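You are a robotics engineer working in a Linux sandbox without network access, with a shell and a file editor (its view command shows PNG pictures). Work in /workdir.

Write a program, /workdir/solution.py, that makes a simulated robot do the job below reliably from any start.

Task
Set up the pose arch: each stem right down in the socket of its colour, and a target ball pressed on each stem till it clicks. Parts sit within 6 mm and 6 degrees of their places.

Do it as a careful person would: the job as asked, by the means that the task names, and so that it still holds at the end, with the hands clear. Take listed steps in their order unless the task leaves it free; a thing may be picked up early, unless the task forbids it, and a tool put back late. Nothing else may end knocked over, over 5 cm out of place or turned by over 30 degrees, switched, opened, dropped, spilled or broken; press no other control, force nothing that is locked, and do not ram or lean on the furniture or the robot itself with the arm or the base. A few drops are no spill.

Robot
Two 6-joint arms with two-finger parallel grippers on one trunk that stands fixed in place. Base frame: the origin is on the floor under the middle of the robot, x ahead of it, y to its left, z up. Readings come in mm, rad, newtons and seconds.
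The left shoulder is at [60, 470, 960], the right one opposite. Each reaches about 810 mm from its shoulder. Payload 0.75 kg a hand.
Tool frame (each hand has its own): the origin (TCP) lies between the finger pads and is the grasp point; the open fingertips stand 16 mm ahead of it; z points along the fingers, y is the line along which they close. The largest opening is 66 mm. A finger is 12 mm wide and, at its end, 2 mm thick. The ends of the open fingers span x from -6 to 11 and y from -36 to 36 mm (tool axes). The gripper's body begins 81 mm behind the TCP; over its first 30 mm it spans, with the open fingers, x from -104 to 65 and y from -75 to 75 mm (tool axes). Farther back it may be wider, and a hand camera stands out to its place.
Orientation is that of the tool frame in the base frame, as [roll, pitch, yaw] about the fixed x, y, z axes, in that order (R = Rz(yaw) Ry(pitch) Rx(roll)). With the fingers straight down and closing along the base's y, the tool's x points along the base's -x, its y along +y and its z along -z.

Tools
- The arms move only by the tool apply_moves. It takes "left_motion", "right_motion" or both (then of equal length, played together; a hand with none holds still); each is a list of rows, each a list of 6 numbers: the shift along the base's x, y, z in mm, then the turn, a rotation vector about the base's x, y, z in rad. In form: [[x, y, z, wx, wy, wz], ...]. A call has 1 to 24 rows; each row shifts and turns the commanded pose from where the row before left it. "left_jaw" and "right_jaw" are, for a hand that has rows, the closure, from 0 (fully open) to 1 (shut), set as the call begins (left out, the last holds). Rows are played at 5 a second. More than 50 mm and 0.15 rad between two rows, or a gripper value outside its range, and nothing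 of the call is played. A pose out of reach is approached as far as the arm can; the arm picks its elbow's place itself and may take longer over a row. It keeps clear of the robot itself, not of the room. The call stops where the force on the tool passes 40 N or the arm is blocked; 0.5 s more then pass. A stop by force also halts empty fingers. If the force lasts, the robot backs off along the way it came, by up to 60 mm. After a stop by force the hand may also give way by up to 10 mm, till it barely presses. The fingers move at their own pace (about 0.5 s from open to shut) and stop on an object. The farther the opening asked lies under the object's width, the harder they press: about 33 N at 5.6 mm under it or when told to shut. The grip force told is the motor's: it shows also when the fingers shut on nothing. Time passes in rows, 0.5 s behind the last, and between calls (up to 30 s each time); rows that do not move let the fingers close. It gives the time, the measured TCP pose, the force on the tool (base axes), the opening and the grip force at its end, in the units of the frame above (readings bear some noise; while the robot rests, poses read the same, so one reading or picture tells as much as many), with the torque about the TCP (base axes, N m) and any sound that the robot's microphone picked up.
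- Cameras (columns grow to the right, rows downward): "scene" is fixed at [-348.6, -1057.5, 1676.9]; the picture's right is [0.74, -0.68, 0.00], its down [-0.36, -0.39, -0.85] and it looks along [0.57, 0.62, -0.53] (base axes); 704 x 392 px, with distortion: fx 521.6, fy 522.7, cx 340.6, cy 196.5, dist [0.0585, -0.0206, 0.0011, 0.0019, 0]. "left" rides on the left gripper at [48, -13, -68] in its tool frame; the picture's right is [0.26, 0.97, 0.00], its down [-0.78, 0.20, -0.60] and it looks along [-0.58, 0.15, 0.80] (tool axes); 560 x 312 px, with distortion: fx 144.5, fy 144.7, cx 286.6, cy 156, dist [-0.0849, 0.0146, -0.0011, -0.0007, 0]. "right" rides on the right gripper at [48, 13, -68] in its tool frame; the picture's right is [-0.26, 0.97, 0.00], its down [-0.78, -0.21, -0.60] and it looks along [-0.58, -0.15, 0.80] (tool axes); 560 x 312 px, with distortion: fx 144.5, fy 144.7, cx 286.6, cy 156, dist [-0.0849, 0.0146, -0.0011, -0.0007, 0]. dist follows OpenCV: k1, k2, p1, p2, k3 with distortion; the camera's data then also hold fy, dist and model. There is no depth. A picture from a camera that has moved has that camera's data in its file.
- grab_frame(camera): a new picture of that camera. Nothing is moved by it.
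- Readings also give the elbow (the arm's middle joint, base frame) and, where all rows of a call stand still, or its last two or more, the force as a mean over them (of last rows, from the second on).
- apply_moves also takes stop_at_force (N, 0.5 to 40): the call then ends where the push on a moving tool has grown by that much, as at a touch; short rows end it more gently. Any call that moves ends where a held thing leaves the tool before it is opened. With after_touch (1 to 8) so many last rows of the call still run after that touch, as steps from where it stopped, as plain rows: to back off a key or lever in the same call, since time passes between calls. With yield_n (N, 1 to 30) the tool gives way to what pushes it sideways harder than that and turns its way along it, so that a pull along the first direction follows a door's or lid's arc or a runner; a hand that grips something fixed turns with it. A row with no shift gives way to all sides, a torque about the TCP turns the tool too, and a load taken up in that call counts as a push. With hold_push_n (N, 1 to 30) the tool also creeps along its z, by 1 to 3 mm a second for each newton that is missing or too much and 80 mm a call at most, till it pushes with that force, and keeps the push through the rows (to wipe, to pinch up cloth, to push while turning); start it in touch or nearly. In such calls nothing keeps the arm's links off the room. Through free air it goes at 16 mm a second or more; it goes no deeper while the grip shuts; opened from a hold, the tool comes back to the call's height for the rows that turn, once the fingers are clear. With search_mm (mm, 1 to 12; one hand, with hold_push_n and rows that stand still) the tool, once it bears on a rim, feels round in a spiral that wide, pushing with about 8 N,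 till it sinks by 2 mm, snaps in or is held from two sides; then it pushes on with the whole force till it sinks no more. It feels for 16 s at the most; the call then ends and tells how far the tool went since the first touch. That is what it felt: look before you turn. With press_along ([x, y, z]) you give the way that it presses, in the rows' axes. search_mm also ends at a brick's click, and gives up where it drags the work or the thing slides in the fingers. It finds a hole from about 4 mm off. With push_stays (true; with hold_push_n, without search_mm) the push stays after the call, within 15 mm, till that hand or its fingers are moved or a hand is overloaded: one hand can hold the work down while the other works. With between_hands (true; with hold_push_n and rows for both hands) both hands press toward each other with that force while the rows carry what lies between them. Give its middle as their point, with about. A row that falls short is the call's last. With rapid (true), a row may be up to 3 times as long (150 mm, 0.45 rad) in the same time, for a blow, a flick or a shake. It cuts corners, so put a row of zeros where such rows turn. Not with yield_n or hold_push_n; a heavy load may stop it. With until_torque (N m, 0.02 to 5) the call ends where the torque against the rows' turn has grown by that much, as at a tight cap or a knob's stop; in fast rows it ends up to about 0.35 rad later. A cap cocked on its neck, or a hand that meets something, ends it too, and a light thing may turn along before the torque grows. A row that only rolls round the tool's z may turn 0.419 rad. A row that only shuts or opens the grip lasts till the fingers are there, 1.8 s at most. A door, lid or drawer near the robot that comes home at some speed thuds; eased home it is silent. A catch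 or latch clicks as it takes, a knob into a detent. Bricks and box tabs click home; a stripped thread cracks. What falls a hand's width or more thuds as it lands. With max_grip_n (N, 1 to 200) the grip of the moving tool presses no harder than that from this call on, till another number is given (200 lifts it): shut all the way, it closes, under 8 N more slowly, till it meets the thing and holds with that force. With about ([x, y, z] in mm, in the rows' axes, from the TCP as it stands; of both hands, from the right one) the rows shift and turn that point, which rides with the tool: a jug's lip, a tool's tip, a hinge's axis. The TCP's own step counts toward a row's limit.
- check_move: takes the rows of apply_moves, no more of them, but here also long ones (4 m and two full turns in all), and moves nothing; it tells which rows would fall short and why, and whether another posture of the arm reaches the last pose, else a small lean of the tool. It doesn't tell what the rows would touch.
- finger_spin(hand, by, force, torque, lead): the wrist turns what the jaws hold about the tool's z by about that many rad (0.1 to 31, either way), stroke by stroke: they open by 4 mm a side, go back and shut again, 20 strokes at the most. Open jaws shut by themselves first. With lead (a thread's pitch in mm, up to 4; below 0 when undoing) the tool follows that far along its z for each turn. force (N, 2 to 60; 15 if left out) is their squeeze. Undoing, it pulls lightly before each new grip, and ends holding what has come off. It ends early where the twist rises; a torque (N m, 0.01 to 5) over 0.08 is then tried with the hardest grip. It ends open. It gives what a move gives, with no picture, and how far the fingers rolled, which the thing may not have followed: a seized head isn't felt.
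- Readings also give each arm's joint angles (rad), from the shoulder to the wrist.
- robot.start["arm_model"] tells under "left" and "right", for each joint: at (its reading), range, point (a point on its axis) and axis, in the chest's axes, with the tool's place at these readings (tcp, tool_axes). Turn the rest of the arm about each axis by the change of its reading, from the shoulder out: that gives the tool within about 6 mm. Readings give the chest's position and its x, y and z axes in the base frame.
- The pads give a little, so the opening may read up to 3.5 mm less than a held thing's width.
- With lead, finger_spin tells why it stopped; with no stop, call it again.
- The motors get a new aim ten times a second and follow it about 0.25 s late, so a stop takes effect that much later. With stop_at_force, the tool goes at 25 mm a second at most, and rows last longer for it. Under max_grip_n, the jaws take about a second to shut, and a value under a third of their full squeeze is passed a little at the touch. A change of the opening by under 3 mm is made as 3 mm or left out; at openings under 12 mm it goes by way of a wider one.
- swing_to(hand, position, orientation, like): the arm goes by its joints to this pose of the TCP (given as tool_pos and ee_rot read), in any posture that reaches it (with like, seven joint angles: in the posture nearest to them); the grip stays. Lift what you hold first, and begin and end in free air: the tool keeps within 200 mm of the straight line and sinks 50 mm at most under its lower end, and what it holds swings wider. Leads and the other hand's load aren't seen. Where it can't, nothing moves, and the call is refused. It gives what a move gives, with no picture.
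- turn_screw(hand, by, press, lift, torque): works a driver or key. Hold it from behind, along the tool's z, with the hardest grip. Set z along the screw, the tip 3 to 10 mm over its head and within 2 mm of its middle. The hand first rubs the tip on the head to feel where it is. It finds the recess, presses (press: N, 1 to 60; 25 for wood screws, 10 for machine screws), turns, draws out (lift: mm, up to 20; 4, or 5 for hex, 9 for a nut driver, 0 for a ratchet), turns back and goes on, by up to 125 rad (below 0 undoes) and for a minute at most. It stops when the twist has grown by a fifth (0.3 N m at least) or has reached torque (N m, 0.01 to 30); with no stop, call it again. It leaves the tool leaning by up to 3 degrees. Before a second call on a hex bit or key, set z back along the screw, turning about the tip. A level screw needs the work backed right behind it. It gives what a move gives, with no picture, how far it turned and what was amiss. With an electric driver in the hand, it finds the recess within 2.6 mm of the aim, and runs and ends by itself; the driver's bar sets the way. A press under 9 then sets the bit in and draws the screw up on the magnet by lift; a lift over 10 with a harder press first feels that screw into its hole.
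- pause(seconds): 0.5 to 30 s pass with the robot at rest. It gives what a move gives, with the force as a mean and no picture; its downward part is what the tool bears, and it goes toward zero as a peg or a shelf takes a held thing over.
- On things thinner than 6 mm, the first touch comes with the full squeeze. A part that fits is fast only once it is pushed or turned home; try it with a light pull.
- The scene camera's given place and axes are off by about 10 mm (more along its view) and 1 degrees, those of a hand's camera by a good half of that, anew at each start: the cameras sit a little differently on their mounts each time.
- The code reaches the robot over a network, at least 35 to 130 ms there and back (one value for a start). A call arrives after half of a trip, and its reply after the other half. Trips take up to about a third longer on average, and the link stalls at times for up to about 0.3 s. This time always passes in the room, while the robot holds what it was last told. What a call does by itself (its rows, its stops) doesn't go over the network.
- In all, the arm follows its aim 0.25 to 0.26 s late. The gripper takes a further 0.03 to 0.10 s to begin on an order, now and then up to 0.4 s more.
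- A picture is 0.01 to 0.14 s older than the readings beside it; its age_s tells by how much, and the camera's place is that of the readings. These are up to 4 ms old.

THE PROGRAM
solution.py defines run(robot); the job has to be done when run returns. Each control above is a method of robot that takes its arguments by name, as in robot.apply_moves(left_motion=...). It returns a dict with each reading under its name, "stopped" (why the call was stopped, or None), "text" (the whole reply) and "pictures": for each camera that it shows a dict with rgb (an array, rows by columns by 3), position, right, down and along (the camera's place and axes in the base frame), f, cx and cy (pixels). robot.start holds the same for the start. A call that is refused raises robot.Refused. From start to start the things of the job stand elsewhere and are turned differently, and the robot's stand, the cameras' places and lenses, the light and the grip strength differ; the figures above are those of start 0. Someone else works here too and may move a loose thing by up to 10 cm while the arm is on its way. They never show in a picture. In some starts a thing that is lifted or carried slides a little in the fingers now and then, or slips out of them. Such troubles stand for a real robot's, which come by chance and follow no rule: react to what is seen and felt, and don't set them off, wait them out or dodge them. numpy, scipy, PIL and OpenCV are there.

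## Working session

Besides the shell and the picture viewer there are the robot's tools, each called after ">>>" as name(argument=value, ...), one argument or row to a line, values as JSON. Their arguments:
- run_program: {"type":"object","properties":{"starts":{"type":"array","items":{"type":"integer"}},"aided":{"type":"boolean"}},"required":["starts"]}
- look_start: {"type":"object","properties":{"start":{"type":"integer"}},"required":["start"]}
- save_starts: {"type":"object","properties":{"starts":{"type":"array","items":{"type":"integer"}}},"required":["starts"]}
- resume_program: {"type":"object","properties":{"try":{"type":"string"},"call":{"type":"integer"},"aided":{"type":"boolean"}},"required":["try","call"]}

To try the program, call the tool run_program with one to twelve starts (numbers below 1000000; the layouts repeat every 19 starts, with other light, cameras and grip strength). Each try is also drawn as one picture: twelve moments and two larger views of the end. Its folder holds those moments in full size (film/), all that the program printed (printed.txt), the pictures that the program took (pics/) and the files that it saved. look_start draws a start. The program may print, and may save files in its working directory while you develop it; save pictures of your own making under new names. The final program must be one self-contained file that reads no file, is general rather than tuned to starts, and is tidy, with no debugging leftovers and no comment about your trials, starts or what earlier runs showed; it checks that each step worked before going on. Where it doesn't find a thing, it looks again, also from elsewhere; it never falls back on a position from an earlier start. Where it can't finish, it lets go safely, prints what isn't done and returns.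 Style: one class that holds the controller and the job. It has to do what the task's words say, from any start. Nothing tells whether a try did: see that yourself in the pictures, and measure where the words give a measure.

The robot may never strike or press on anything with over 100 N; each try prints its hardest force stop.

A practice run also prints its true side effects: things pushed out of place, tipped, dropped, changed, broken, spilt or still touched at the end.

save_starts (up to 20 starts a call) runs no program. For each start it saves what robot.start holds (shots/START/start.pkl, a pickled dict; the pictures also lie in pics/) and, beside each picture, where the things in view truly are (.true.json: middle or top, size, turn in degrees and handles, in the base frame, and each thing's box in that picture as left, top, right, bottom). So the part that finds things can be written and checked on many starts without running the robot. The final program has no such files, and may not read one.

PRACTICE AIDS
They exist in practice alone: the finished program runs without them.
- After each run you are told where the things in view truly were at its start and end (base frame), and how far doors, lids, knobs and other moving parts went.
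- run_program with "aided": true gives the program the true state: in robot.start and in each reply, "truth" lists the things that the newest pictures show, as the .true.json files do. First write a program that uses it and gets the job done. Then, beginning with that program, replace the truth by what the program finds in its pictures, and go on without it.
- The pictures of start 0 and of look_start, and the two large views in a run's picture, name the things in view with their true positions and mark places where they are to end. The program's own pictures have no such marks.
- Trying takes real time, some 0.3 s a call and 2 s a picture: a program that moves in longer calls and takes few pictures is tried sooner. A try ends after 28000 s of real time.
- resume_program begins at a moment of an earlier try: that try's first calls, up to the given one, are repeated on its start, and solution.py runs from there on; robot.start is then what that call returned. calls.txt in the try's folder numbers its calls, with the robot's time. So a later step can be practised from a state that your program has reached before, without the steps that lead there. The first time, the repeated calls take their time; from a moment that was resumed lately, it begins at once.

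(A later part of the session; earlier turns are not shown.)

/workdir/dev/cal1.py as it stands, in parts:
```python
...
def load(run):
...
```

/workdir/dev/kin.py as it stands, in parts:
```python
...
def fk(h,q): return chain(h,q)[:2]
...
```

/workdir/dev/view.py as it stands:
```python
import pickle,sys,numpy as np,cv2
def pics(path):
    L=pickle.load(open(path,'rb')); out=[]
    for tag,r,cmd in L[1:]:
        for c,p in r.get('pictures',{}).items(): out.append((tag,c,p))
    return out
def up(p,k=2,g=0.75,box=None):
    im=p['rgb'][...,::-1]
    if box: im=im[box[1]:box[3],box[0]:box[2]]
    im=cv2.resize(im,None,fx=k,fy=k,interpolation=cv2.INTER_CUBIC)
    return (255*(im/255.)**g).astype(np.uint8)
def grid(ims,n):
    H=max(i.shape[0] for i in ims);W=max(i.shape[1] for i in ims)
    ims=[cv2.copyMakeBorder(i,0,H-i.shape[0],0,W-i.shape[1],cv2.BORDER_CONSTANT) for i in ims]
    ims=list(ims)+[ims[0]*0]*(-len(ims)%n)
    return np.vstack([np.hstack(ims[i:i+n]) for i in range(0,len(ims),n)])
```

```bash
cd /workdir; cat > /tmp/k.py <<'E'
import sys,pickle; sys.path.insert(0,'/workdir/dev')
from kin import *
np.set_printoptions(precision=2,suppress=True,linewidth=200)
L=pickle.load(open('runs/007_start2/out.pkl','rb'))
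for i in list(range(10,40,2)):
    q,qj,qm,F,M,t=L[i]; print(i,1000*(q-qj),1000*(qj-qm), fk('left',q)[0]-fk('left',qm)[0])
L=pickle.load(open('runs/005_start2/log.pkl','rb'))
print(L[5][1]['text']); print({k:v for k,v in L[5][1].items() if k not in('pictures','truth','text')})
print(L[4][1]['text'])
for t,r,c in L[1:]:
    if r.get('pictures'): p=list(r['pictures'].values())[0]; print({k:v for k,v in p.items() if k!='rgb'}); break
E
python /tmp/k.py
```

```text
10 [ 5. -7. -7.  9.  1. -2.] [-0.18  1.12 -3.06 -2.47  0.63  4.78] [4.09 1.52 8.2 ]
12 [  5. -13.  -3.   8.  -5.  -5.] [ 0.37  0.92 -2.68 -1.7  -0.57  0.93] [ 4.2   1.12 11.04]
14 [ 4. -9. -8.  8.  6. -1.] [-0.29  0.54 -0.8  -1.16 -0.91  1.03] [3.38 1.64 9.  ]
16 [  6. -14.  -4.   5.  -6.  -2.] [-0.48  2.26 -2.14 -0.69  0.43  3.65] [ 4.23  0.88 10.79]
18 [  6. -12.  -2.  -1.   0.   2.] [ 0.58  2.18 -2.64 -0.27 -0.43  1.  ] [3.55 2.15 8.11]
20 [  8. -13.  -3.   1.  -8.   2.] [ 0.92  0.63 -0.81 -2.86 -1.01  5.2 ] [ 4.94  1.84 10.05]
22 [ 7. -9. -9.  0.  2.  6.] [-0.29  1.46 -3.91 -1.29  1.78  3.44] [4.7  1.55 9.52]
24 [  7. -10.  -5.   2.   0.  -4.] [-1.35  2.11 -4.96 -1.49  3.21  2.31] [4.03 1.49 8.72]
26 [  7. -12.  -1.   4.  -5.   2.] [-0.14  2.19 -3.43 -1.18 -0.18  3.56] [4.43 1.64 8.55]
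28 [  6. -11.  -4.  12.  -1.  -4.] [-0.9   1.98 -1.46 -0.28  0.09  0.91] [4.5  1.92 8.7 ]
30 [  6. -14.  -2.   7.  -2.  -2.] [-1.02  2.11 -1.66 -0.48  0.31  1.31] [3.85 1.52 9.49]
32 [  4. -10.  -3.   9.  -4.  -1.] [ 0.69  1.42 -3.69 -0.93  1.6   2.38] [4.36 0.94 8.7 ]
34 [ 6. -8. -3.  3.  2.  1.] [-0.17  1.32 -1.19  0.08 -0.96  0.47] [3.54 2.27 5.94]
36 [ 3. -7. -9. 10.  6. -6.] [ 1.12  0.99 -2.73 -0.86  0.5   3.88] [4.5  1.43 8.41]
38 [  5. -10.  -7.   6.  -2.  -2.] [ 0.75  1.47 -3.67 -2.64  1.28  3.82] [5.02 0.61 9.61]
time: 9.6
left_tool_pos: [487.9, 210.5, 897.8]
left_ee_rot: [-2.822, 0.513, 2.566]
left_contact_force: [7.7, -3.8, -1.5]
left_wrist_torque: [0.06, -0.02, 0.05]
left_width: 65.9
left_grip_force: 0.0
left_joint angles: [0.386, 0.353, 0.0, 1.772, 0.675, 0.686, -0.735]
left_elbow: [208.3, 409.9, 1221.0]
right_tool_pos: [330.3, -420.1, 1023.9]
right_ee_rot: [3.13, -0.005, 3.138]
right_contact_force: [3.7, 1.5, 2.5]
right_wrist_torque: [-0.08, 0.09, -0.1]
right_width: 65.9
right_grip_force: 0.1
right_joint angles: [0.173, -0.267, 0.0, 1.976, 0.012, 1.436, 0.175]
right_elbow: [39.0, -474.0, 1265.1]
left joints allow a turn about the tool's z of: [2.269, -3.665]
chest position: [-0.1, -0.1, 960.1]
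chest axes: [[1.0, 0.0, 0.0], [0.0, 1.0, 0.0], [0.0, 0.0, 1.0]]
{'stopped': None, 'time': 9.6, 'left_tool_pos': [487.9, 210.5, 897.8], 'left_ee_rot': [-2.822, 0.513, 2.566], 'left_contact_force': [7.7, -3.8, -1.5], 'left_wrist_torque': [0.06, -0.02, 0.05], 'left_width': 65.9, 'left_grip_force': 0.0, 'left_joint angles': [0.386, 0.353, 0.0, 1.772, 0.675, 0.686, -0.735], 'left_elbow': [208.3, 409.9, 1221.0], 'right_tool_pos': [330.3, -420.1, 1023.9], 'right_ee_rot': [3.13, -0.005, 3.138], 'right_contact_force': [3.7, 1.5, 2.5], 'right_wrist_torque': [-0.08, 0.09, -0.1], 'right_width': 65.9, 'right_grip_force': 0.1, 'right_joint angles': [0.173, -0.267, 0.0, 1.976, 0.012, 1.436, 0.175], 'right_elbow': [39.0, -474.0, 1265.1], "left joints allow a turn about the tool's z of": [2.269, -3.665], 'chest position': [-0.1, -0.1, 960.1], 'chest axes': [[1.0, 0.0, 0.0], [0.0, 1.0, 0.0], [0.0, 0.0, 1.0]]}
taken
{'position': array([370.7,  43. , 920.9]), 'right': array([ 0.14,  0.98, -0.13]), 'down': array([0.39, 0.06, 0.92]), 'along': array([ 0.91, -0.17, -0.38]), 'f': 144.5, 'cx': 286.6, 'cy': 156.0, 'fy': 144.7, 'dist': array([-0.08,  0.01, -0.  , -0.  ,  0.  ]), 'model': 'radial', 'age_s': 0.024}
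```

```bash
cd /workdir; cat > /tmp/v.py <<'E'
import sys; sys.path.insert(0,'/workdir/dev')
from view import *
P=pics('runs/004_start5/log.pkl'); print([(t,c) for t,c,p in P])
sel=[p for t,c,p in P if t in('ball','pegball','peg','gstem','gre')]
cv2.imwrite('v/a.png',grid([up(p,2,0.8,(130,20,430,260)) for p in sel[:6]],3))
ims=[]
for s in (2,7,13,18):
    ims.append(up(pickle.load(open(f'shots/{s}/start.pkl','rb'))['pictures']['right'],2,0.8,(130,40,530,280)))
cv2.imwrite('v/b.png',grid(ims,2))
E
python /tmp/v.py
```

```text
[('gstem', 'left'), ('gre', 'left'), ('gre', 'left'), ('yel', 'left'), ('red', 'left'), ('redside', 'left'), ('redside', 'left'), ('front', 'left'), ('blu', 'right'), ('pur', 'right'), ('purside', 'right'), ('front', 'right'), ('pegball', 'right'), ('peg', 'right'), ('ball', 'right'), ('ball', 'right')]
```

View /workdir/v/a.png

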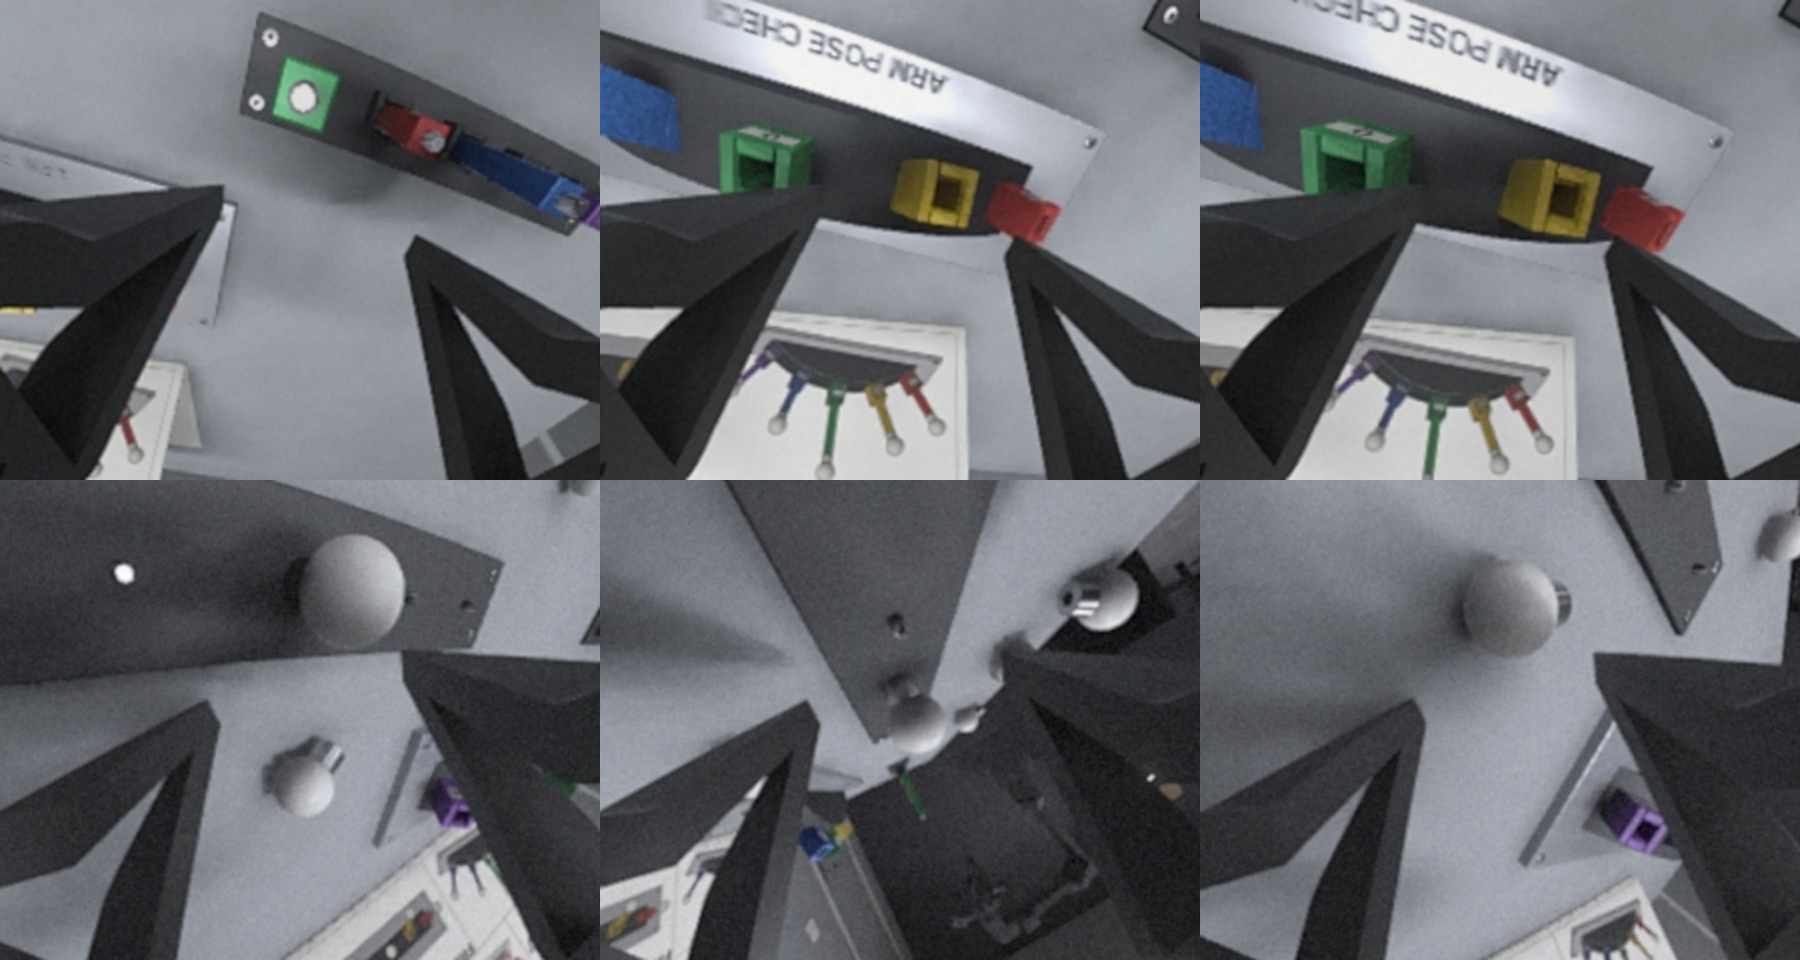

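View /workdir/v/b.png

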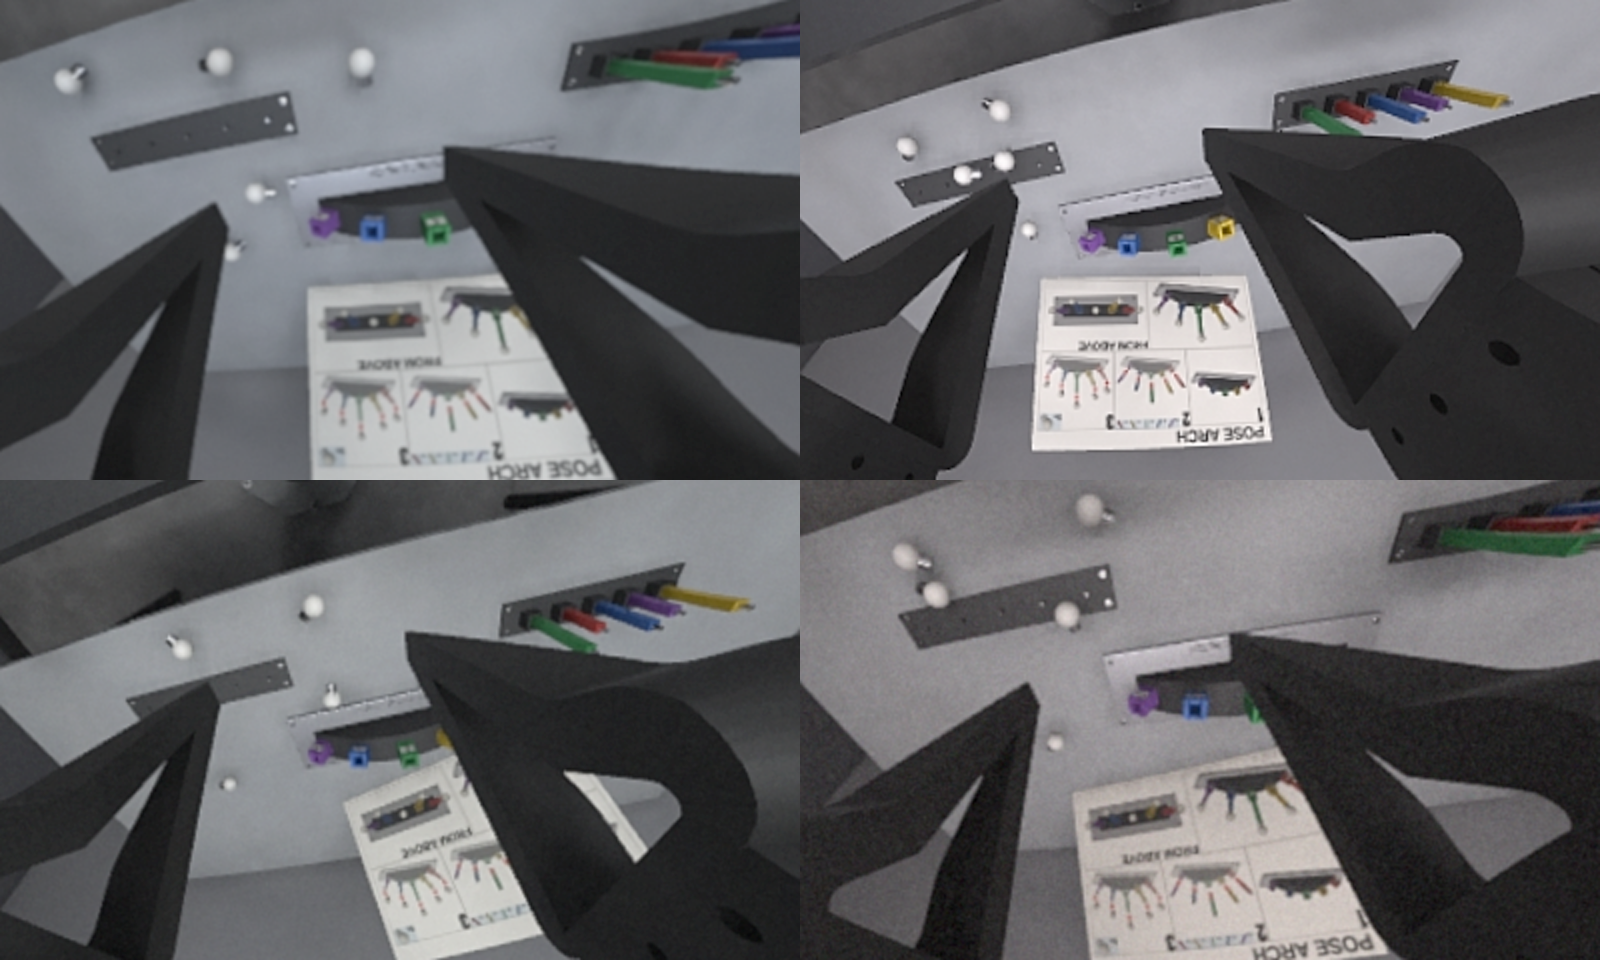

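```bash
mkdir -p /workdir/src; cd /workdir/src; cat > a_geo.py <<'E'
"""Sets up the pose arch: five stems into their sockets, then a target ball onto each stem.

Everything is found by fitting the known shapes of the parts to the pictures of the hand
cameras. The same pictures calibrate the arms. A part that no single hand can both fetch and
fit is laid on the table in between and taken up again.

Lengths are in mm. A pose is a 4 x 4 matrix; a step is a shift and a rotation vector.
"""
from itertools import product
from types import SimpleNamespace as Record

import cv2
import numpy as np
from numpy.linalg import inv, norm
from scipy.ndimage import gaussian_filter1d, maximum_filter
from scipy.optimize import least_squares
from scipy.spatial import ConvexHull, cKDTree
from scipy.spatial.transform import Rotation

# The robot.
SIDES = {"left": 1, "right": -1}
SHOULDER = np.array([60.0, 470.0, 960.0])
UPPER_ARM, ELBOW_BEND, FOREARM, HAND = 305.94, 0.1974, 300.0, 199.8
JOINT_MIN = np.array([-3.054, -1.815, 0.035, -3.054, -1.833, -3.054])
JOINT_MAX = np.array([3.054, 1.222, 3.107, 3.054, 2.199, 3.054])
JOINT_SAG = np.array([0, 3.1, 3.1, 3.0, 3.0, 0]) * 1e-3  # rad for each N m of weight
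JOINT_PLAY = np.array([5.5, 6.5, 6.0, 2.0, 2.0, 2.0]) * 1e-3  # rad, lost to friction
JOINT_PLAY_LOADED = np.array([0, 1.0, 0, 0, 0, 0]) * 1e-3  # and this for each N m
JOINT_LEVER = np.array([550, 550, 400, 150, 200, 60])  # mm at the tool for each rad
WIDEST = 66.0
FINGERTIP = 15.25
PAD_X = 3.0

# The parts.
TABLE = 740.0
HUES = {"red": 0, "yellow": 47, "green": 137, "blue": 216, "purple": 280}
STEM_LENGTH = {"green": 124, "red": 84, "blue": 104, "purple": 84, "yellow": 104}  # in rack order
SOCKET_TILT = {"red": (-36, 0), "yellow": (-18, -18), "green": (0, 0), "blue": (18, -18), "purple": (36, 0)}
STEM_WIDTH, PIN_LENGTH, PIN_RADIUS, SOCKET_DEPTH = 11.6, 9.3, 3.0, 28.0
BALL_RADIUS, COLLAR_RADIUS, COLLAR_END = 14.0, 8.0, 24.0


class Setback(Exception):
    """A step did not work out; it may be tried again."""


# ---------------------------------------------------------------------------------- poses

def shift(x=0.0, y=0.0, z=0.0):
    pose = np.eye(4)
    pose[:3, 3] = x, y, z
    return pose


def turn(axis, degrees):
    i, j = {"x": (1, 2), "y": (2, 0), "z": (0, 1)}[axis]
    cos, sin = np.cos(np.radians(degrees)), np.sin(np.radians(degrees))
    pose = np.eye(4)
    pose[i, i], pose[i, j], pose[j, i], pose[j, j] = cos, -sin, sin, cos
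    return pose


def from_step(steps):
    steps = np.asarray(steps, float)
    poses = np.zeros(steps.shape[:-1] + (4, 4))
    poses[..., :3, :3] = Rotation.from_rotvec(steps[..., 3:]).as_matrix()
    poses[..., :3, 3], poses[..., 3, 3] = steps[..., :3], 1
    return poses


def to_step(poses):
    return np.concatenate([poses[..., :3, 3], Rotation.from_matrix(poses[..., :3, :3]).as_rotvec()], -1)


def carry(pose, points):
    return np.asarray(points, float) @ np.swapaxes(pose[..., :3, :3], -1, -2) + (
        pose[:3, 3] if pose.ndim == 2 else pose[:, None, :3, 3])


def unit(vectors):
    return vectors / (norm(vectors, axis=-1, keepdims=True) + 1e-12)


def angle(a, b):
    return np.degrees(np.arccos(np.clip(np.sum(unit(a) * unit(b), -1), -1, 1)))


def spread(mm, degrees):
    """The uncertainty of a pose, as a step."""
    return np.r_[np.broadcast_to(mm, 3), np.radians(np.broadcast_to(degrees, 3))]


DOWN = turn("y", 180)


# ----------------------------------------------------------------------------- kinematics

def links(hand, q):
    """The arm at joint angles q: its joints' places and axes, and the pose of the tool."""
    a = np.degrees(q)
    base = shift(*SHOULDER * (1, SIDES[hand], 1)) @ turn("z", a[0])
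    elbow = base @ turn("y", a[1] + np.degrees(ELBOW_BEND)) @ shift(z=UPPER_ARM)
    wrist = elbow @ turn("y", a[2] - np.degrees(ELBOW_BEND)) @ shift(z=FOREARM) @ turn("z", a[3])
    tool = wrist @ turn("y", a[4]) @ turn("z", a[5]) @ shift(z=HAND)
    return Record(points=np.array([base, base, elbow, wrist, wrist, wrist])[:, :3, 3], tool=tool,
                  axes=np.array([base[:3, 2], base[:3, 1], base[:3, 1], wrist[:3, 2], wrist[:3, 1], tool[:3, 2]]))


def postures(hand, poses):
    """The two sets of joint angles (wrist bent either way) for each pose; NaN if out of reach."""
    wrist = poses[..., :3, 3] - HAND * poses[..., :3, 2] - SHOULDER * (1, SIDES[hand], 1)
    span = norm(wrist, axis=-1)
    swing = np.arctan2(wrist[..., 1], wrist[..., 0])
    with np.errstate(invalid="ignore"):
        bend = np.arccos((span ** 2 - UPPER_ARM ** 2 - FOREARM ** 2) / (2 * UPPER_ARM * FOREARM))
    lean = np.arccos(wrist[..., 2] / span) - np.arctan2(FOREARM * np.sin(bend), UPPER_ARM + FOREARM * np.cos(bend))
    cs, ss, cp, sp = np.cos(swing), np.sin(swing), np.cos(lean + bend), np.sin(lean + bend)
    forearm = np.stack([cs * cp, ss * cp, -sp, -ss, cs, 0 * cs, cs * sp, ss * sp, cp], -1)
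    m = forearm.reshape(span.shape + (3, 3)) @ poses[..., :3, :3]
    return np.stack([np.stack([swing, lean - ELBOW_BEND, bend + ELBOW_BEND,
                               np.arctan2(way * m[..., 1, 2], way * m[..., 0, 2]),
                               way * np.arccos(np.clip(m[..., 2, 2], -1, 1)),
                               np.arctan2(way * m[..., 2, 1], -way * m[..., 2, 0])], -1) for way in (1, -1)], -2)


def nearest_posture(hand, pose, near):
    both = postures(hand, pose)
    return both[np.argmin(np.abs(both - near).sum(1))]


def ease(q):
    """How far (rad) a posture is from the joint limits, the stretched arm and the straight wrist."""
    limits = np.minimum(q - JOINT_MIN, JOINT_MAX - q).min(-1) - 0.04
    return np.nan_to_num(np.minimum(limits, np.minimum(q[..., 2] - 0.45, np.abs(q[..., 4]) - 0.2)), nan=-1)


def weight(hand, q):
    """The torque (N m) of the arm's own weight on each joint."""
    arm = links(hand, q)
    masses = ((0.8, arm.points[1:3].mean(0), 1), (0.75, arm.points[2:4].mean(0), 2),
              (0.8, carry(arm.tool, [-8, 0, -115]), 5))
    return sum(kg * 9.81e-3 * (np.cross(centre - arm.points, [0, 0, -1]) * arm.axes).sum(1) * (np.arange(6) <= last)
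               for kg, centre, last in masses)


# --------------------------------------------------------------------------------- shapes

def box(x, y, z):
    """The corners of a box; each argument is a (from, to) pair or a centred size."""
    return np.array(list(product(*[(-s / 2, s / 2) if np.isscalar(s) else s for s in (x, y, z)])), float)


def cylinder(radius, low, high):
    around = np.arange(24) * np.pi / 12
    return np.array([(radius * np.cos(a), radius * np.sin(a), z) for a in around for z in (low, high)])


def sphere(radius, count):
    z, around = (np.arange(count) + 0.5) * 2 / count - 1, np.arange(count) * np.pi * (3 - 5 ** 0.5)
    return radius * np.c_[np.sqrt(1 - z * z) * np.cos(around), np.sqrt(1 - z * z) * np.sin(around), z]


def solid(corners, look=None):
    """A convex body. Its look is a colour, 'dark', 'plain', or None if its edges are not to be used."""
    hull = ConvexHull(corners)
    face, corner = np.nonzero(hull.neighbors > np.arange(len(hull.neighbors))[:, None])
    normals = np.stack([hull.equations[face, :3], hull.equations[hull.neighbors[face, corner], :3]], 1)
    ends = corners[np.stack([hull.simplices[face, (corner + k) % 3] for k in (1, 2)], 1)]
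    real = normals.prod(1).sum(1) < 0.99999
    centre = corners.mean(0)
    return Record(look=look, corners=corners, ends=ends[real], normals=normals[real], centre=centre,
                  radius=norm(corners - centre, axis=1).max(), planes=np.unique(hull.equations.round(5), axis=0))


def socket_mouth(colour):
    """The pose of a socket's mouth on the arch, whose origin is on the table under its middle."""
    across, lean = SOCKET_TILT[colour]
    return shift(z=-148.2) @ turn("x", across) @ shift(z=210) @ turn("y", lean) @ shift(z=31.5)


def arch_solids():
    arc = np.linspace(-1, 1, 33) * np.arccos(158 / 209.9)
    body = np.array([(x, 209.9 * np.sin(a), 209.9 * np.cos(a) - 148.7) for x in (-25.9, 25.9) for a in arc])
    return [solid(box(118.5, 347.8, (0, 9.4)), "plain"), solid(body, "plain")] + [
        solid(carry(socket_mouth(colour), box(24.4, 24.4, (-44, 0))), colour) for colour in HUES]


def rack_cup(colour):
    """The pose of a stem's foot in the rack."""
    return shift(0, 45 * (list(STEM_LENGTH).index(colour) - 2), 6)


def rack_solids():
    return [solid(box(49.4, 249.4, (0, 6)), "plain")] + [
        solid(carry(rack_cup(colour), box(21.5, 21.5, (0, 19.8))), "plain") for colour in HUES]


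def stem_solids(colour):
    """A stem has its origin in its foot and its z toward the pin."""
    shoulder = STEM_LENGTH[colour] - PIN_LENGTH
    return [solid(box(STEM_WIDTH, STEM_WIDTH, (0, shoulder)), colour),
            solid(cylinder(PIN_RADIUS, shoulder - 1, STEM_LENGTH[colour]), "plain")]


def ball_solids():
    """A ball has its origin in the sphere's middle and its collar toward -z."""
    return [solid(sphere(BALL_RADIUS, 400), "plain"), solid(cylinder(COLLAR_RADIUS, -COLLAR_END, -8), "plain")]


def finger_section(z, width, side, margin=0.0):
    """The corners of a finger's cross-section at z, in the tool's frame."""
    levels = (-81, -30, FINGERTIP)
    x_low, x_high, inner, outer = (np.interp(z, levels, values) for values in (
        (-24, -17.6, -1.7), (24, 17.4, 8.25), (4.4, 4.4, 0), (44, 21.5, 1.9)))
    return box((x_low - margin, x_high + margin), side * (width / 2 + np.array([inner - margin, outer + margin])), (z,))


def finger_solids(width):
    """The fingers' front parts, whose shape is exact, and a generous hull of the rest."""
    return [solid(np.vstack([finger_section(z, width, side, margin) for z, margin in sections]), look)
            for side in (1, -1)
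            for sections, look in ((((FINGERTIP, 0), (-24, 0)), "dark"), (((-21, 1), (-45, 5), (-81, 5)), None))]


def hand_points(width):
    """Points on the hand, each with the room that it needs."""
    fingers = np.vstack([finger_section(z, width, side) for side in (1, -1) for z in np.linspace(FINGERTIP, -81, 14)])
    body = np.array(list(product(np.linspace(-35, 35, 5), np.linspace(-75, 75, 9), (-81, -111))) +
                    list(product(np.linspace(-104, 65, 11), (-28, 0, 28), (-81, -110, -140))) +
                    list(product((40, 62), (-30, -10, 10, 30), (-62,))), float)
    points = np.vstack([fingers, body])
    return points, np.interp(points[:, 2], (-81, 5, FINGERTIP), (8, 1, 0))


def distances(points, body, reach):
    """How far points lie outside a solid; right where this is under reach, else too little."""
    far = norm(points - body.centre, axis=1) - body.radius
    close = far < reach
    if len(body.planes) < 100 and close.any():
        far[close] = (points[close] @ body.planes[:, :3].T + body.planes[:, 3]).max(1)
    return far

E
cat > b_vis.py <<'E'

# --------------------------------------------------------------------------------- vision

def develop(picture, pose):
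    """A white-balanced picture with its lens, its camera's pose and a map of each colour."""
    image = picture["rgb"].astype(np.float32)
    smooth = cv2.GaussianBlur(image, (0, 0), 1.0)
    grey = smooth.mean(2)
    bright = (grey >= np.median(grey)) & (grey < 245)
    image /= np.median(smooth[bright] / (grey[bright, None] + 1e-3), axis=0)
    hue, saturation, value = cv2.split(cv2.cvtColor(cv2.GaussianBlur(image, (0, 0), 0.7) / 255, cv2.COLOR_RGB2HSV))
    coloured = np.clip((saturation * value / (value + 0.047) - 0.17) / 0.15, 0, 1)
    colours = {name: coloured * np.clip((30 - np.abs((hue - centre + 180) % 360 - 180)) / 10, 0, 1)
               for name, centre in HUES.items()}
    return Record(image=image, colours=colours, pose=pose, size=np.array(grey.shape[::-1]),
                  focal=np.array([picture["f"], picture["fy"]]), centre=np.array([picture["cx"], picture["cy"]]),
                  lens=np.array(picture["dist"], float))


def project(view, points):
    local = (points - view.pose[:3, 3]) @ view.pose[:3, :3]
    depth = np.maximum(local[..., 2], 1.0)
    x, y = local[..., 0] / depth, local[..., 1] / depth
    k1, k2, p1, p2 = view.lens[:4]
    r2 = x * x + y * y
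    gain = 1 + r2 * (k1 + r2 * k2)
    return view.centre + view.focal * np.stack([x * gain + 2 * p1 * x * y + p2 * (r2 + 2 * x * x),
                                                y * gain + p1 * (r2 + 2 * y * y) + 2 * p2 * x * y], -1)


def rays(view, pixels):
    matrix = np.array([[view.focal[0], 0, view.centre[0]], [0, view.focal[1], view.centre[1]], [0, 0, 1]])
    flat = cv2.undistortPointsIter(np.asarray(pixels, float).reshape(-1, 1, 2), matrix, view.lens,
                                   None, None, (3, 50, 1e-6))[:, 0]
    return unit(np.c_[flat, np.ones(len(flat))]) @ view.pose[:3, :3].T


def in_frame(view, pixels, margin=3):
    return ((pixels > margin) & (pixels < view.size - 1 - margin)).all(-1)


def sample(layer, pixels):
    """The values of a picture or a map at fractional pixels."""
    flat = np.clip(pixels, -9, 9999).reshape(-1, 2).astype(np.float32)
    grid = np.resize(flat, (len(flat) // 1024 + 1, 1024, 2)) if len(flat) else np.zeros((1, 1, 2), np.float32)
    values = cv2.remap(layer, grid, None, cv2.INTER_CUBIC, borderMode=cv2.BORDER_REPLICATE)
    return values.reshape((-1,) + layer.shape[2:])[:len(flat)].reshape(pixels.shape[:-1] + layer.shape[2:])


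def hidden(view, points, things):
    """Which points lie behind, or inside, one of these things."""
    covered = np.zeros(len(points), bool)
    for thing in things:
        back = inv(thing.pose)
        local, eye = carry(back, points), carry(back, view.pose[:3, 3])
        sight = unit(local - eye)
        for body in thing.solids:
            near = norm(np.cross(sight, body.centre - eye), axis=1) < body.radius
            if near.any():
                height = local[near] @ body.planes[:, :3].T + body.planes[:, 3] + 0.3
                rate = (eye - local[near]) @ body.planes[:, :3].T
                crossing = -height / np.where(rate == 0, 1e-9, rate)
                enters = np.where(rate < 0, crossing, 0).max(1)
                covered[near] |= np.maximum(enters, 0) < np.minimum(np.where(rate >= 0, crossing, 1).min(1), 1)
    return covered


def outline(view, thing, blockers, spacing=2.5):
    """Points on the edges of a thing that the camera sees, and the way across each edge in the picture."""
    eye = carry(inv(thing.pose), view.pose[:3, 3])
    rows = []
    for number, body in enumerate(thing.solids):
        if body.look:
            facing = ((eye - body.ends[:, :1]) * body.normals).sum(2) > 0
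            rim = facing[:, 0] != facing[:, 1]
            crease = facing.all(1) & (body.normals.prod(1).sum(1) < 0.9) & (body.look != "dark")
            sight = unit(body.ends - eye)
            length = (rim | crease) * np.radians(angle(sight[:, 0], sight[:, 1])) * view.focal[0] / spacing
            total = np.cumsum(length)
            marks = np.arange(0.5, total[-1])
            edge = np.searchsorted(total, marks)
            along = body.ends[edge, 1] - body.ends[edge, 0]
            point = body.ends[edge, 1] - along * ((total[edge] - marks) / length[edge])[:, None]
            rows.append(np.c_[point, unit(along), body.normals[edge].sum(1), rim[edge], np.full(len(edge), number)])
    rows = np.vstack(rows)
    rows = rows[in_frame(view, project(view, carry(thing.pose, rows[:, :3])))]
    rows = rows[~hidden(view, carry(thing.pose, rows[:, :3]), [thing] + blockers)]
    pixels, ahead, outside = (project(view, carry(thing.pose, rows[:, :3] + 0.1 * way))
                              for way in (0, rows[:, 3:6], rows[:, 6:9]))
    across = unit(ahead - pixels)[:, ::-1] * (1, -1)
    across *= np.where(((outside - pixels) * across).sum(1) < 0, -1, 1)[:, None]
    # Edges that run side by side within the blur can't be told apart.
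    i, j = cKDTree(pixels).query_pairs(3.5, output_type="ndarray").T
    apart = np.abs(((pixels[i] - pixels[j]) * across[i]).sum(1))
    twins = (np.abs((across[i] * across[j]).sum(1)) > 0.97) & (apart > 0.6) & (apart < 2.7)
    keep = ~np.isin(np.arange(len(rows)), np.r_[i[twins], j[twins]])
    part = rows[keep, 10].astype(int)
    return Record(points=rows[keep, :3], pixels=pixels[keep], across=across[keep], rim=rows[keep, 9] > 0, part=part,
                  looks=np.array([body.look or "" for body in thing.solids])[part])


def find_edges(view, marks, reach):
    """For each point of an outline, the nearest fitting edge in the picture and how much it counts."""
    offsets = np.arange(-reach - 2.5, reach + 2.6, 0.5)
    line = marks.pixels[:, None] + offsets[:, None] * marks.across[:, None]
    sideways = (marks.across[:, ::-1] * (1, -1))[:, None]
    profile = np.maximum(sum(sample(view.image, line + k * sideways) for k in (-1, 0, 1)) / 3, 0)
    slope = 2 * gaussian_filter1d(profile, 1.2, axis=1, order=1)
    strength = norm(slope, axis=2)
    peak = (strength >= np.roll(strength, 1, 1)) & (strength > np.roll(strength, -1, 1)) & (np.abs(offsets) <= reach)
    merit = peak * (strength > 3) * np.minimum(strength, 25) ** 0.7 * np.exp(-2 * (offsets / reach) ** 2)
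    merit[marks.looks == "dark"] *= slope[marks.looks == "dark"].sum(2) > 12
    for colour in set(marks.looks) & set(HUES):
        these = marks.looks == colour
        painted = sample(view.colours[colour], line[these]) > 0.5
        merit[these] *= np.roll(painted, 4, 1) & (np.roll(painted, -5, 1) != marks.rim[these, None])
    row, column = np.arange(len(line)), np.clip(merit.argmax(1), 2, len(offsets) - 3)
    worth = (merit.max(1, initial=0) > 0) * np.minimum(strength[row, column] / 12, 1)
    # Blur mixes light, not grey values, so the exact place is taken from the picture without its gamma.
    strength = norm(gaussian_filter1d(profile ** 1.6, 1.2, axis=1, order=1), axis=2)
    column += np.argmax([strength[row, column + k] for k in (-1, 0, 1)], 0) - 1
    before, at, after = (strength[row, column + k] for k in (-1, 0, 1))
    fine = np.clip(0.25 * (before - after) / np.minimum(before - 2 * at + after, -1e-6), -0.5, 0.5)
    return marks.pixels + (offsets[column] + fine)[:, None] * marks.across, worth


def placed(thing, pose):
    return Record(solids=thing.solids, pose=pose)


def search(view, thing, pivot, doubt, blockers, random):
    """The pose, within about doubt (in the pivot's frame), that best lays a thing on its colours."""
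    marks = outline(view, thing, blockers)
    rims = {colour: (marks.looks == colour) & marks.rim for colour in set(marks.looks) & set(HUES)}
    mean, width = np.zeros(6), doubt
    for blur in (3, 3, 2.5, 2, 1.5, 1.5, 1, 1, 1):
        steps = mean + width * random.normal(size=(250, 6))
        poses = pivot @ from_step(steps) @ inv(pivot) @ thing.pose
        merit = -((steps / doubt) ** 2).sum(1)
        for colour, these in rims.items():
            layer = cv2.GaussianBlur(view.colours[colour], (0, 0), blur)
            pixels, across = project(view, carry(poses, marks.points[these])), (blur + 1) * marks.across[these]
            merit += (sample(layer, pixels - across) - sample(layer, pixels + across)).sum(1) * blur
        best = steps[np.argsort(-merit)[:20]]
        mean, width = best[:10].mean(0), (width + best.std(0)) / 2
    return pivot @ from_step(mean) @ inv(pivot) @ thing.pose


def fit(sights, thing, pivot, doubt, reaches=(5, 4, 3, 2)):
    """Fits a thing's edges to pictures, given as (view, blockers), keeping within about doubt of its pose.

    Gives the pose, the information on it (in the pivot's frame), and for each of the thing's solids
    the number of edge points in sight and the number that met an edge.
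    """
    start, total = inv(pivot) @ thing.pose, np.zeros(6)
    for reach in reaches:
        moved = placed(thing, pivot @ from_step(total) @ start)
        found = [(view, marks, *find_edges(view, marks, reach))
                 for view, marks in ((view, outline(view, moved, blockers)) for view, blockers in sights)]
        for _ in range(3):
            errors, slopes = [], []
            for view, marks, edges, _ in found:
                local = carry(from_step(total) @ start, marks.points)
                error = [((project(view, carry(pivot, local + way)) - edges) * marks.across).sum(1)
                         for way in np.vstack([np.zeros(3), 0.01 * np.eye(3)])]
                slope = (np.array(error[1:]) - error[0]).T / 0.01
                errors.append(error[0])
                slopes.append(np.c_[slope, np.cross(local - total[:3], slope)])
            error, slope, worth = np.concatenate(errors), np.vstack(slopes), np.concatenate([f[3] for f in found])
            weights = worth / (1 + (error / (0.35 * reach)) ** 2) ** 2 / 0.5 ** 2
            information = slope.T @ (slope * weights[:, None])
            total -= np.linalg.solve(information + np.diag(doubt ** -2.0), slope.T @ (weights * error) + total / doubt ** 2)
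    part, met = np.concatenate([f[1].part for f in found]), (worth > 0) & (np.abs(error) < 0.8)
    seen, met = (np.bincount(part, w, len(thing.solids)) for w in (None, met))
    return Record(pose=pivot @ from_step(total) @ start, information=information, seen=seen, met=met,
                  count=met.sum(), share=met.sum() / max(seen.sum(), 1))


def fixture_candidates(view, thing, count=4):
    """The likeliest poses on the table of a thing with several colours, facing the robot."""
    places = np.stack(np.meshgrid(np.arange(220, 720, 7.0), np.arange(-450, 550, 7.0), [0.0]), -1)[:, :, 0]
    layers = {colour: cv2.GaussianBlur(cv2.dilate(layer, np.ones((3, 3))), (0, 0), 2) for colour, layer in view.colours.items()}
    yaws, merit = np.arange(-40, 41, 8), []
    for yaw in yaws:
        pose = shift(z=TABLE) @ turn("z", yaw)
        merit.append(0)
        for body in thing.solids:
            if body.look in HUES:
                pixels = project(view, places + carry(pose, body.centre + (0, 0, 10)))
                merit[-1] += sample(layers[body.look], pixels) * in_frame(view, pixels)
    merit = np.array(merit)
    peaks = np.argwhere((merit == maximum_filter(merit, (len(yaws), 7, 7))) & (merit > 1.2))
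    peaks = sorted(peaks, key=lambda peak: -merit[tuple(peak)])[:count]
    return [shift(*places[row, column, :2], TABLE) @ turn("z", yaws[k]) for k, row, column in peaks]

E
cd /workdir; cat > /tmp/t1.py <<'E'
import sys,time,pickle; sys.path.insert(0,'/workdir/dev')
exec(open('/workdir/src/a_geo.py').read()+open('/workdir/src/b_vis.py').read())
from view import grid
np.set_printoptions(precision=2,suppress=True,linewidth=200)
LAY=pickle.load(open('dev/layouts.pkl','rb'))
def cam(p):
    U,_,V=np.linalg.svd(np.array([p['right'],p['down'],p['along']]).T); T=np.eye(4); T[:3,:3]=U@V; T[:3,3]=p['position']; return T
arch=Record(solids=arch_solids()); rack=Record(solids=rack_solids()+[solid(carry(rack_cup(c),b.corners),b.look) for c in HUES for b in stem_solids(c)])
rng=np.random.default_rng(0)
for s in range(19):
    st=pickle.load(open(f'shots/{s}/start.pkl','rb')); X,Y=LAY[s][0]
    for h in SIDES:
        p=st['pictures'][h]; v=develop(p,cam(p)); T=np.eye(4); T[:3,:3]=Rotation.from_euler('xyz',st[h+'_ee_rot']).as_matrix(); T[:3,3]=st[h+'_tool_pos']
        fg=Record(solids=finger_solids(66),pose=T); t=time.time()
        r=fit([(v,[])],fg,T,spread(8,0.5),(12,9,6,4,3,2)); d=to_step(inv(T)@r.pose); fg.pose=r.pose
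        o=f'{s} {h} fing {d[:3]} {r.count:.0f} {r.share:.2f} |'
        for th,tr in((arch,(X+140,Y-20)),(rack,(X,Y+270))):
            for c in fixture_candidates(v,th,3):
                th.pose=c; th.pose=search(v,th,v.pose,spread(8,2.5),[fg],rng); r=fit([(v,[fg])],th,v.pose,spread(10,3))
                o+=f' {(r.pose[:2,3]-tr).round()} {r.count:.0f} {r.share:.2f};'
            o+=' |'
        print(o,round(time.time()-t,1))
E
python /tmp/t1.py
```

```text
0 left fing [-2.2  -1.12  3.78] 58 0.64 | [ 8. -2.] 61 0.69; | [ 5. -1.] 77 0.70; | 0.2
0 right fing [-1.91 -4.2  21.32] 27 0.35 | | | 0.1
1 left fing [-0.38  0.25 -4.17] 95 0.93 | [ 4. 12.] 98 0.78; [-149.  344.] 91 0.31; | [-12.   7.] 254 0.80; | 0.4
1 right fing [ 1.87  0.23 -4.31] 103 0.98 | [-1.  6.] 109 0.74; [-152.  325.] 62 0.32; [-173.  173.] 53 0.22; | [-15.   1.] 127 0.81; | 0.3
2 left fing [ 7.67 -2.35  2.77] 85 0.88 | [-14.  27.] 62 0.45; | [-1. 15.] 177 0.81; | 0.2
2 right fing [-1.21  0.26  4.67] 48 0.52 | [ 2. -3.] 96 0.66; [-129.  179.] 22 0.09; [ 138. -132.] 23 0.12; | [16.  9.] 100 0.78; | 0.3
3 left fing [-0.3  -4.91 -4.45] 65 0.67 | [ -1. -20.] 192 0.79; | [ -7. -23.] 191 0.73; | 0.2
3 right fing [-8.13 -2.41 14.13] 77 0.94 | [ 15. -16.] 150 0.70; [-150.  136.] 42 0.16; [-151.  109.] 27 0.10; | [ -0. -25.] 123 0.91; | 0.3
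4 left fing [-3.7   0.75  5.77] 31 0.34 | [-4.  5.] 64 0.65; [-157.  341.] 45 0.12; | [-19.  -2.] 177 0.75; | 0.3
4 right fing [  0.37  -1.84 -10.89] 67 0.61 | [-10.  -9.] 81 0.63; [-137.  341.] 48 0.28; [-180.  167.] 39 0.20; | [-20. -12.] 91 0.67; [-20. -12.] 85 0.66; | 0.4
5 left fing [1.44 1.1  4.63] 88 0.96 | [  5. -19.] 61 0.72; [-119.  340.] 45 0.17; | [ 18. -13.] 127 0.82; | 0.3
5 right fing [ 6.66 -0.94  1.39] 95 0.96 | [-30.  13.] 86 0.67; [-170.  164.] 42 0.22; [ 100. -170.] 56 0.27; | [-36.   9.] 57 0.80; [-36.  -4.] 40 0.61; | 0.3
6 left fing [-0.63 -0.47  2.47] 80 0.83 | [ 2. -2.] 147 0.74; [-100.  339.] 50 0.20; [228. 153.] 30 0.20; | [28.  9.] 178 0.85; | 0.3
6 right fing [  2.13   1.28 -12.62] 88 0.75 | [3. 8.] 137 0.74; [-146.  194.] 24 0.15; | [5. 5.] 71 0.83; | 0.3
7 left fing [-3.73  3.95  1.84] 63 0.68 | [ -4. -14.] 75 0.79; | [ -8. -12.] 201 0.83; | 0.2
7 right fing [ 6.51 -1.75  4.04] 72 0.74 | [-20. -29.] 118 0.72; [-148.  295.] 18 0.17; [ 82. -63.] 53 0.30; | [-12. -42.] 65 0.53; | 0.3
8 left fing [-4.92 -0.58  0.01] 88 0.92 | [27. 11.] 71 0.66; | [17.  9.] 135 0.84; | 0.2
8 right fing [ 4.45 -1.77  1.22] 91 0.93 | [-10.  -9.] 87 0.69; [-161.  177.] 42 0.23; [ 34. -73.] 47 0.25; | [-3. -1.] 80 0.78; | 0.3
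9 left fing [-0.91  0.16 11.63] 52 0.60 | [ 0. 18.] 73 0.77; | [-3. 20.] 50 0.51; [ 224. -223.] 21 0.30; | 0.2
9 right fing [-0.28 -3.94 -6.  ] 103 0.97 | [ 10. -27.] 81 0.76; [-151.  284.] 25 0.18; [-172.  110.] 48 0.23; | [  7. -27.] 92 0.71; | 0.3
10 left fing [-0.47  2.03 -0.49] 86 0.87 | [128. 190.] 44 0.28; | [22. 23.] 104 0.72; | 0.2
10 right fing [ 4.22 -2.13 -3.77] 99 0.95 | [-10.   0.] 92 0.70; [-165.  179.] 15 0.06; [ 68. -30.] 30 0.20; | [-8.  7.] 95 0.74; [-7. 12.] 79 0.73; | 0.4
11 left fing [ 2.99  1.65 -4.29] 104 1.00 | [-19.  -9.] 149 0.78; | [-11.  -6.] 145 0.79; [ 123. -350.] 26 0.16; | 0.3
11 right fing [0.34 4.57 5.09] 53 0.56 | [11.  1.] 101 0.71; [-144.  179.] 49 0.23; [-116.  253.] 29 0.24; | [23. 14.] 80 0.76; | 0.3
12 left fing [-4.1   0.71  4.88] 76 0.84 | [-10. -26.] 106 0.78; [-126.  328.] 36 0.14; | [-12. -27.] 199 0.85; | 0.3
12 right fing [-2.33  0.55  4.28] 65 0.69 | [ 21. -13.] 141 0.76; [ 102. -282.] 36 0.18; | | 0.2
13 left fing [-0.98 -0.57 -4.71] 100 0.97 | [ 17. -17.] 74 0.80; [-122.  325.] 78 0.30; [ 74. 141.] 42 0.25; | [  2. -21.] 87 0.78; | 0.3
13 right fing [ 1.54 -1.6   1.33] 95 0.97 | [  3. -20.] 99 0.71; [104. -61.] 45 0.30; [-144.  300.] 27 0.22; | [  3. -18.] 94 0.76; | 0.3
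14 left fing [-5.61 -1.92  2.62] 26 0.27 | [6. 4.] 74 0.70; [-104.  356.] 30 0.15; | [19.  7.] 65 0.66; | 0.2
14 right fing [1.02 0.6  2.99] 52 0.53 | [-200.  196.] 24 0.13; [-36.  26.] 65 0.61; [  47. -137.] 43 0.21; | [-54.  16.] 73 0.76; | 0.3
15 left fing [-2.09  3.89 13.68] 52 0.64 | [-20.   2.] 48 0.59; | [-4.  9.] 85 0.75; | 0.2
15 right fing [-2.45 -2.12 14.67] 16 0.20 | [9. 9.] 94 0.65; [-128.  346.] 18 0.26; [-153.  180.] 28 0.18; | [1. 6.] 80 0.78; | 0.3
16 left fing [-5.7   3.73  3.  ] 92 1.00 | [26.  2.] 137 0.74; [122. 186.] 45 0.29; | [ 4. -9.] 129 0.78; [ 162. -321.] 34 0.23; | 0.3
16 right fing [-3.64 -5.38  1.06] 54 0.56 | [ 2. 19.] 77 0.71; [-168.  183.] 16 0.08; [-135.  352.] 25 0.16; | [-9. 17.] 100 0.76; | 0.3
17 left fing [ 0.31 -4.48 -7.23] 98 0.91 | [14. -4.] 97 0.70; | [-13. -13.] 127 0.76; | 0.2
17 right fing [ 2.21 -3.08  2.49] 88 0.93 | [-4. -0.] 88 0.68; [-156.  162.] 23 0.21; | [-11.   1.] 103 0.77; | 0.3
18 left fing [ 2.89 -1.94 -6.68] 56 0.52 | [10.  5.] 157 0.81; [-132.  333.] 83 0.26; [ 97. -12.] 45 0.31; | [3. 2.] 182 0.76; [ 146. -326.] 37 0.19; | 0.4
18 right fing [ 1.12  0.04 -6.45] 62 0.58 | [ 1. -6.] 101 0.74; [-144.  171.] 45 0.22; [140. -28.] 33 0.24; | [17. -0.] 76 0.76; | 0.3
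```

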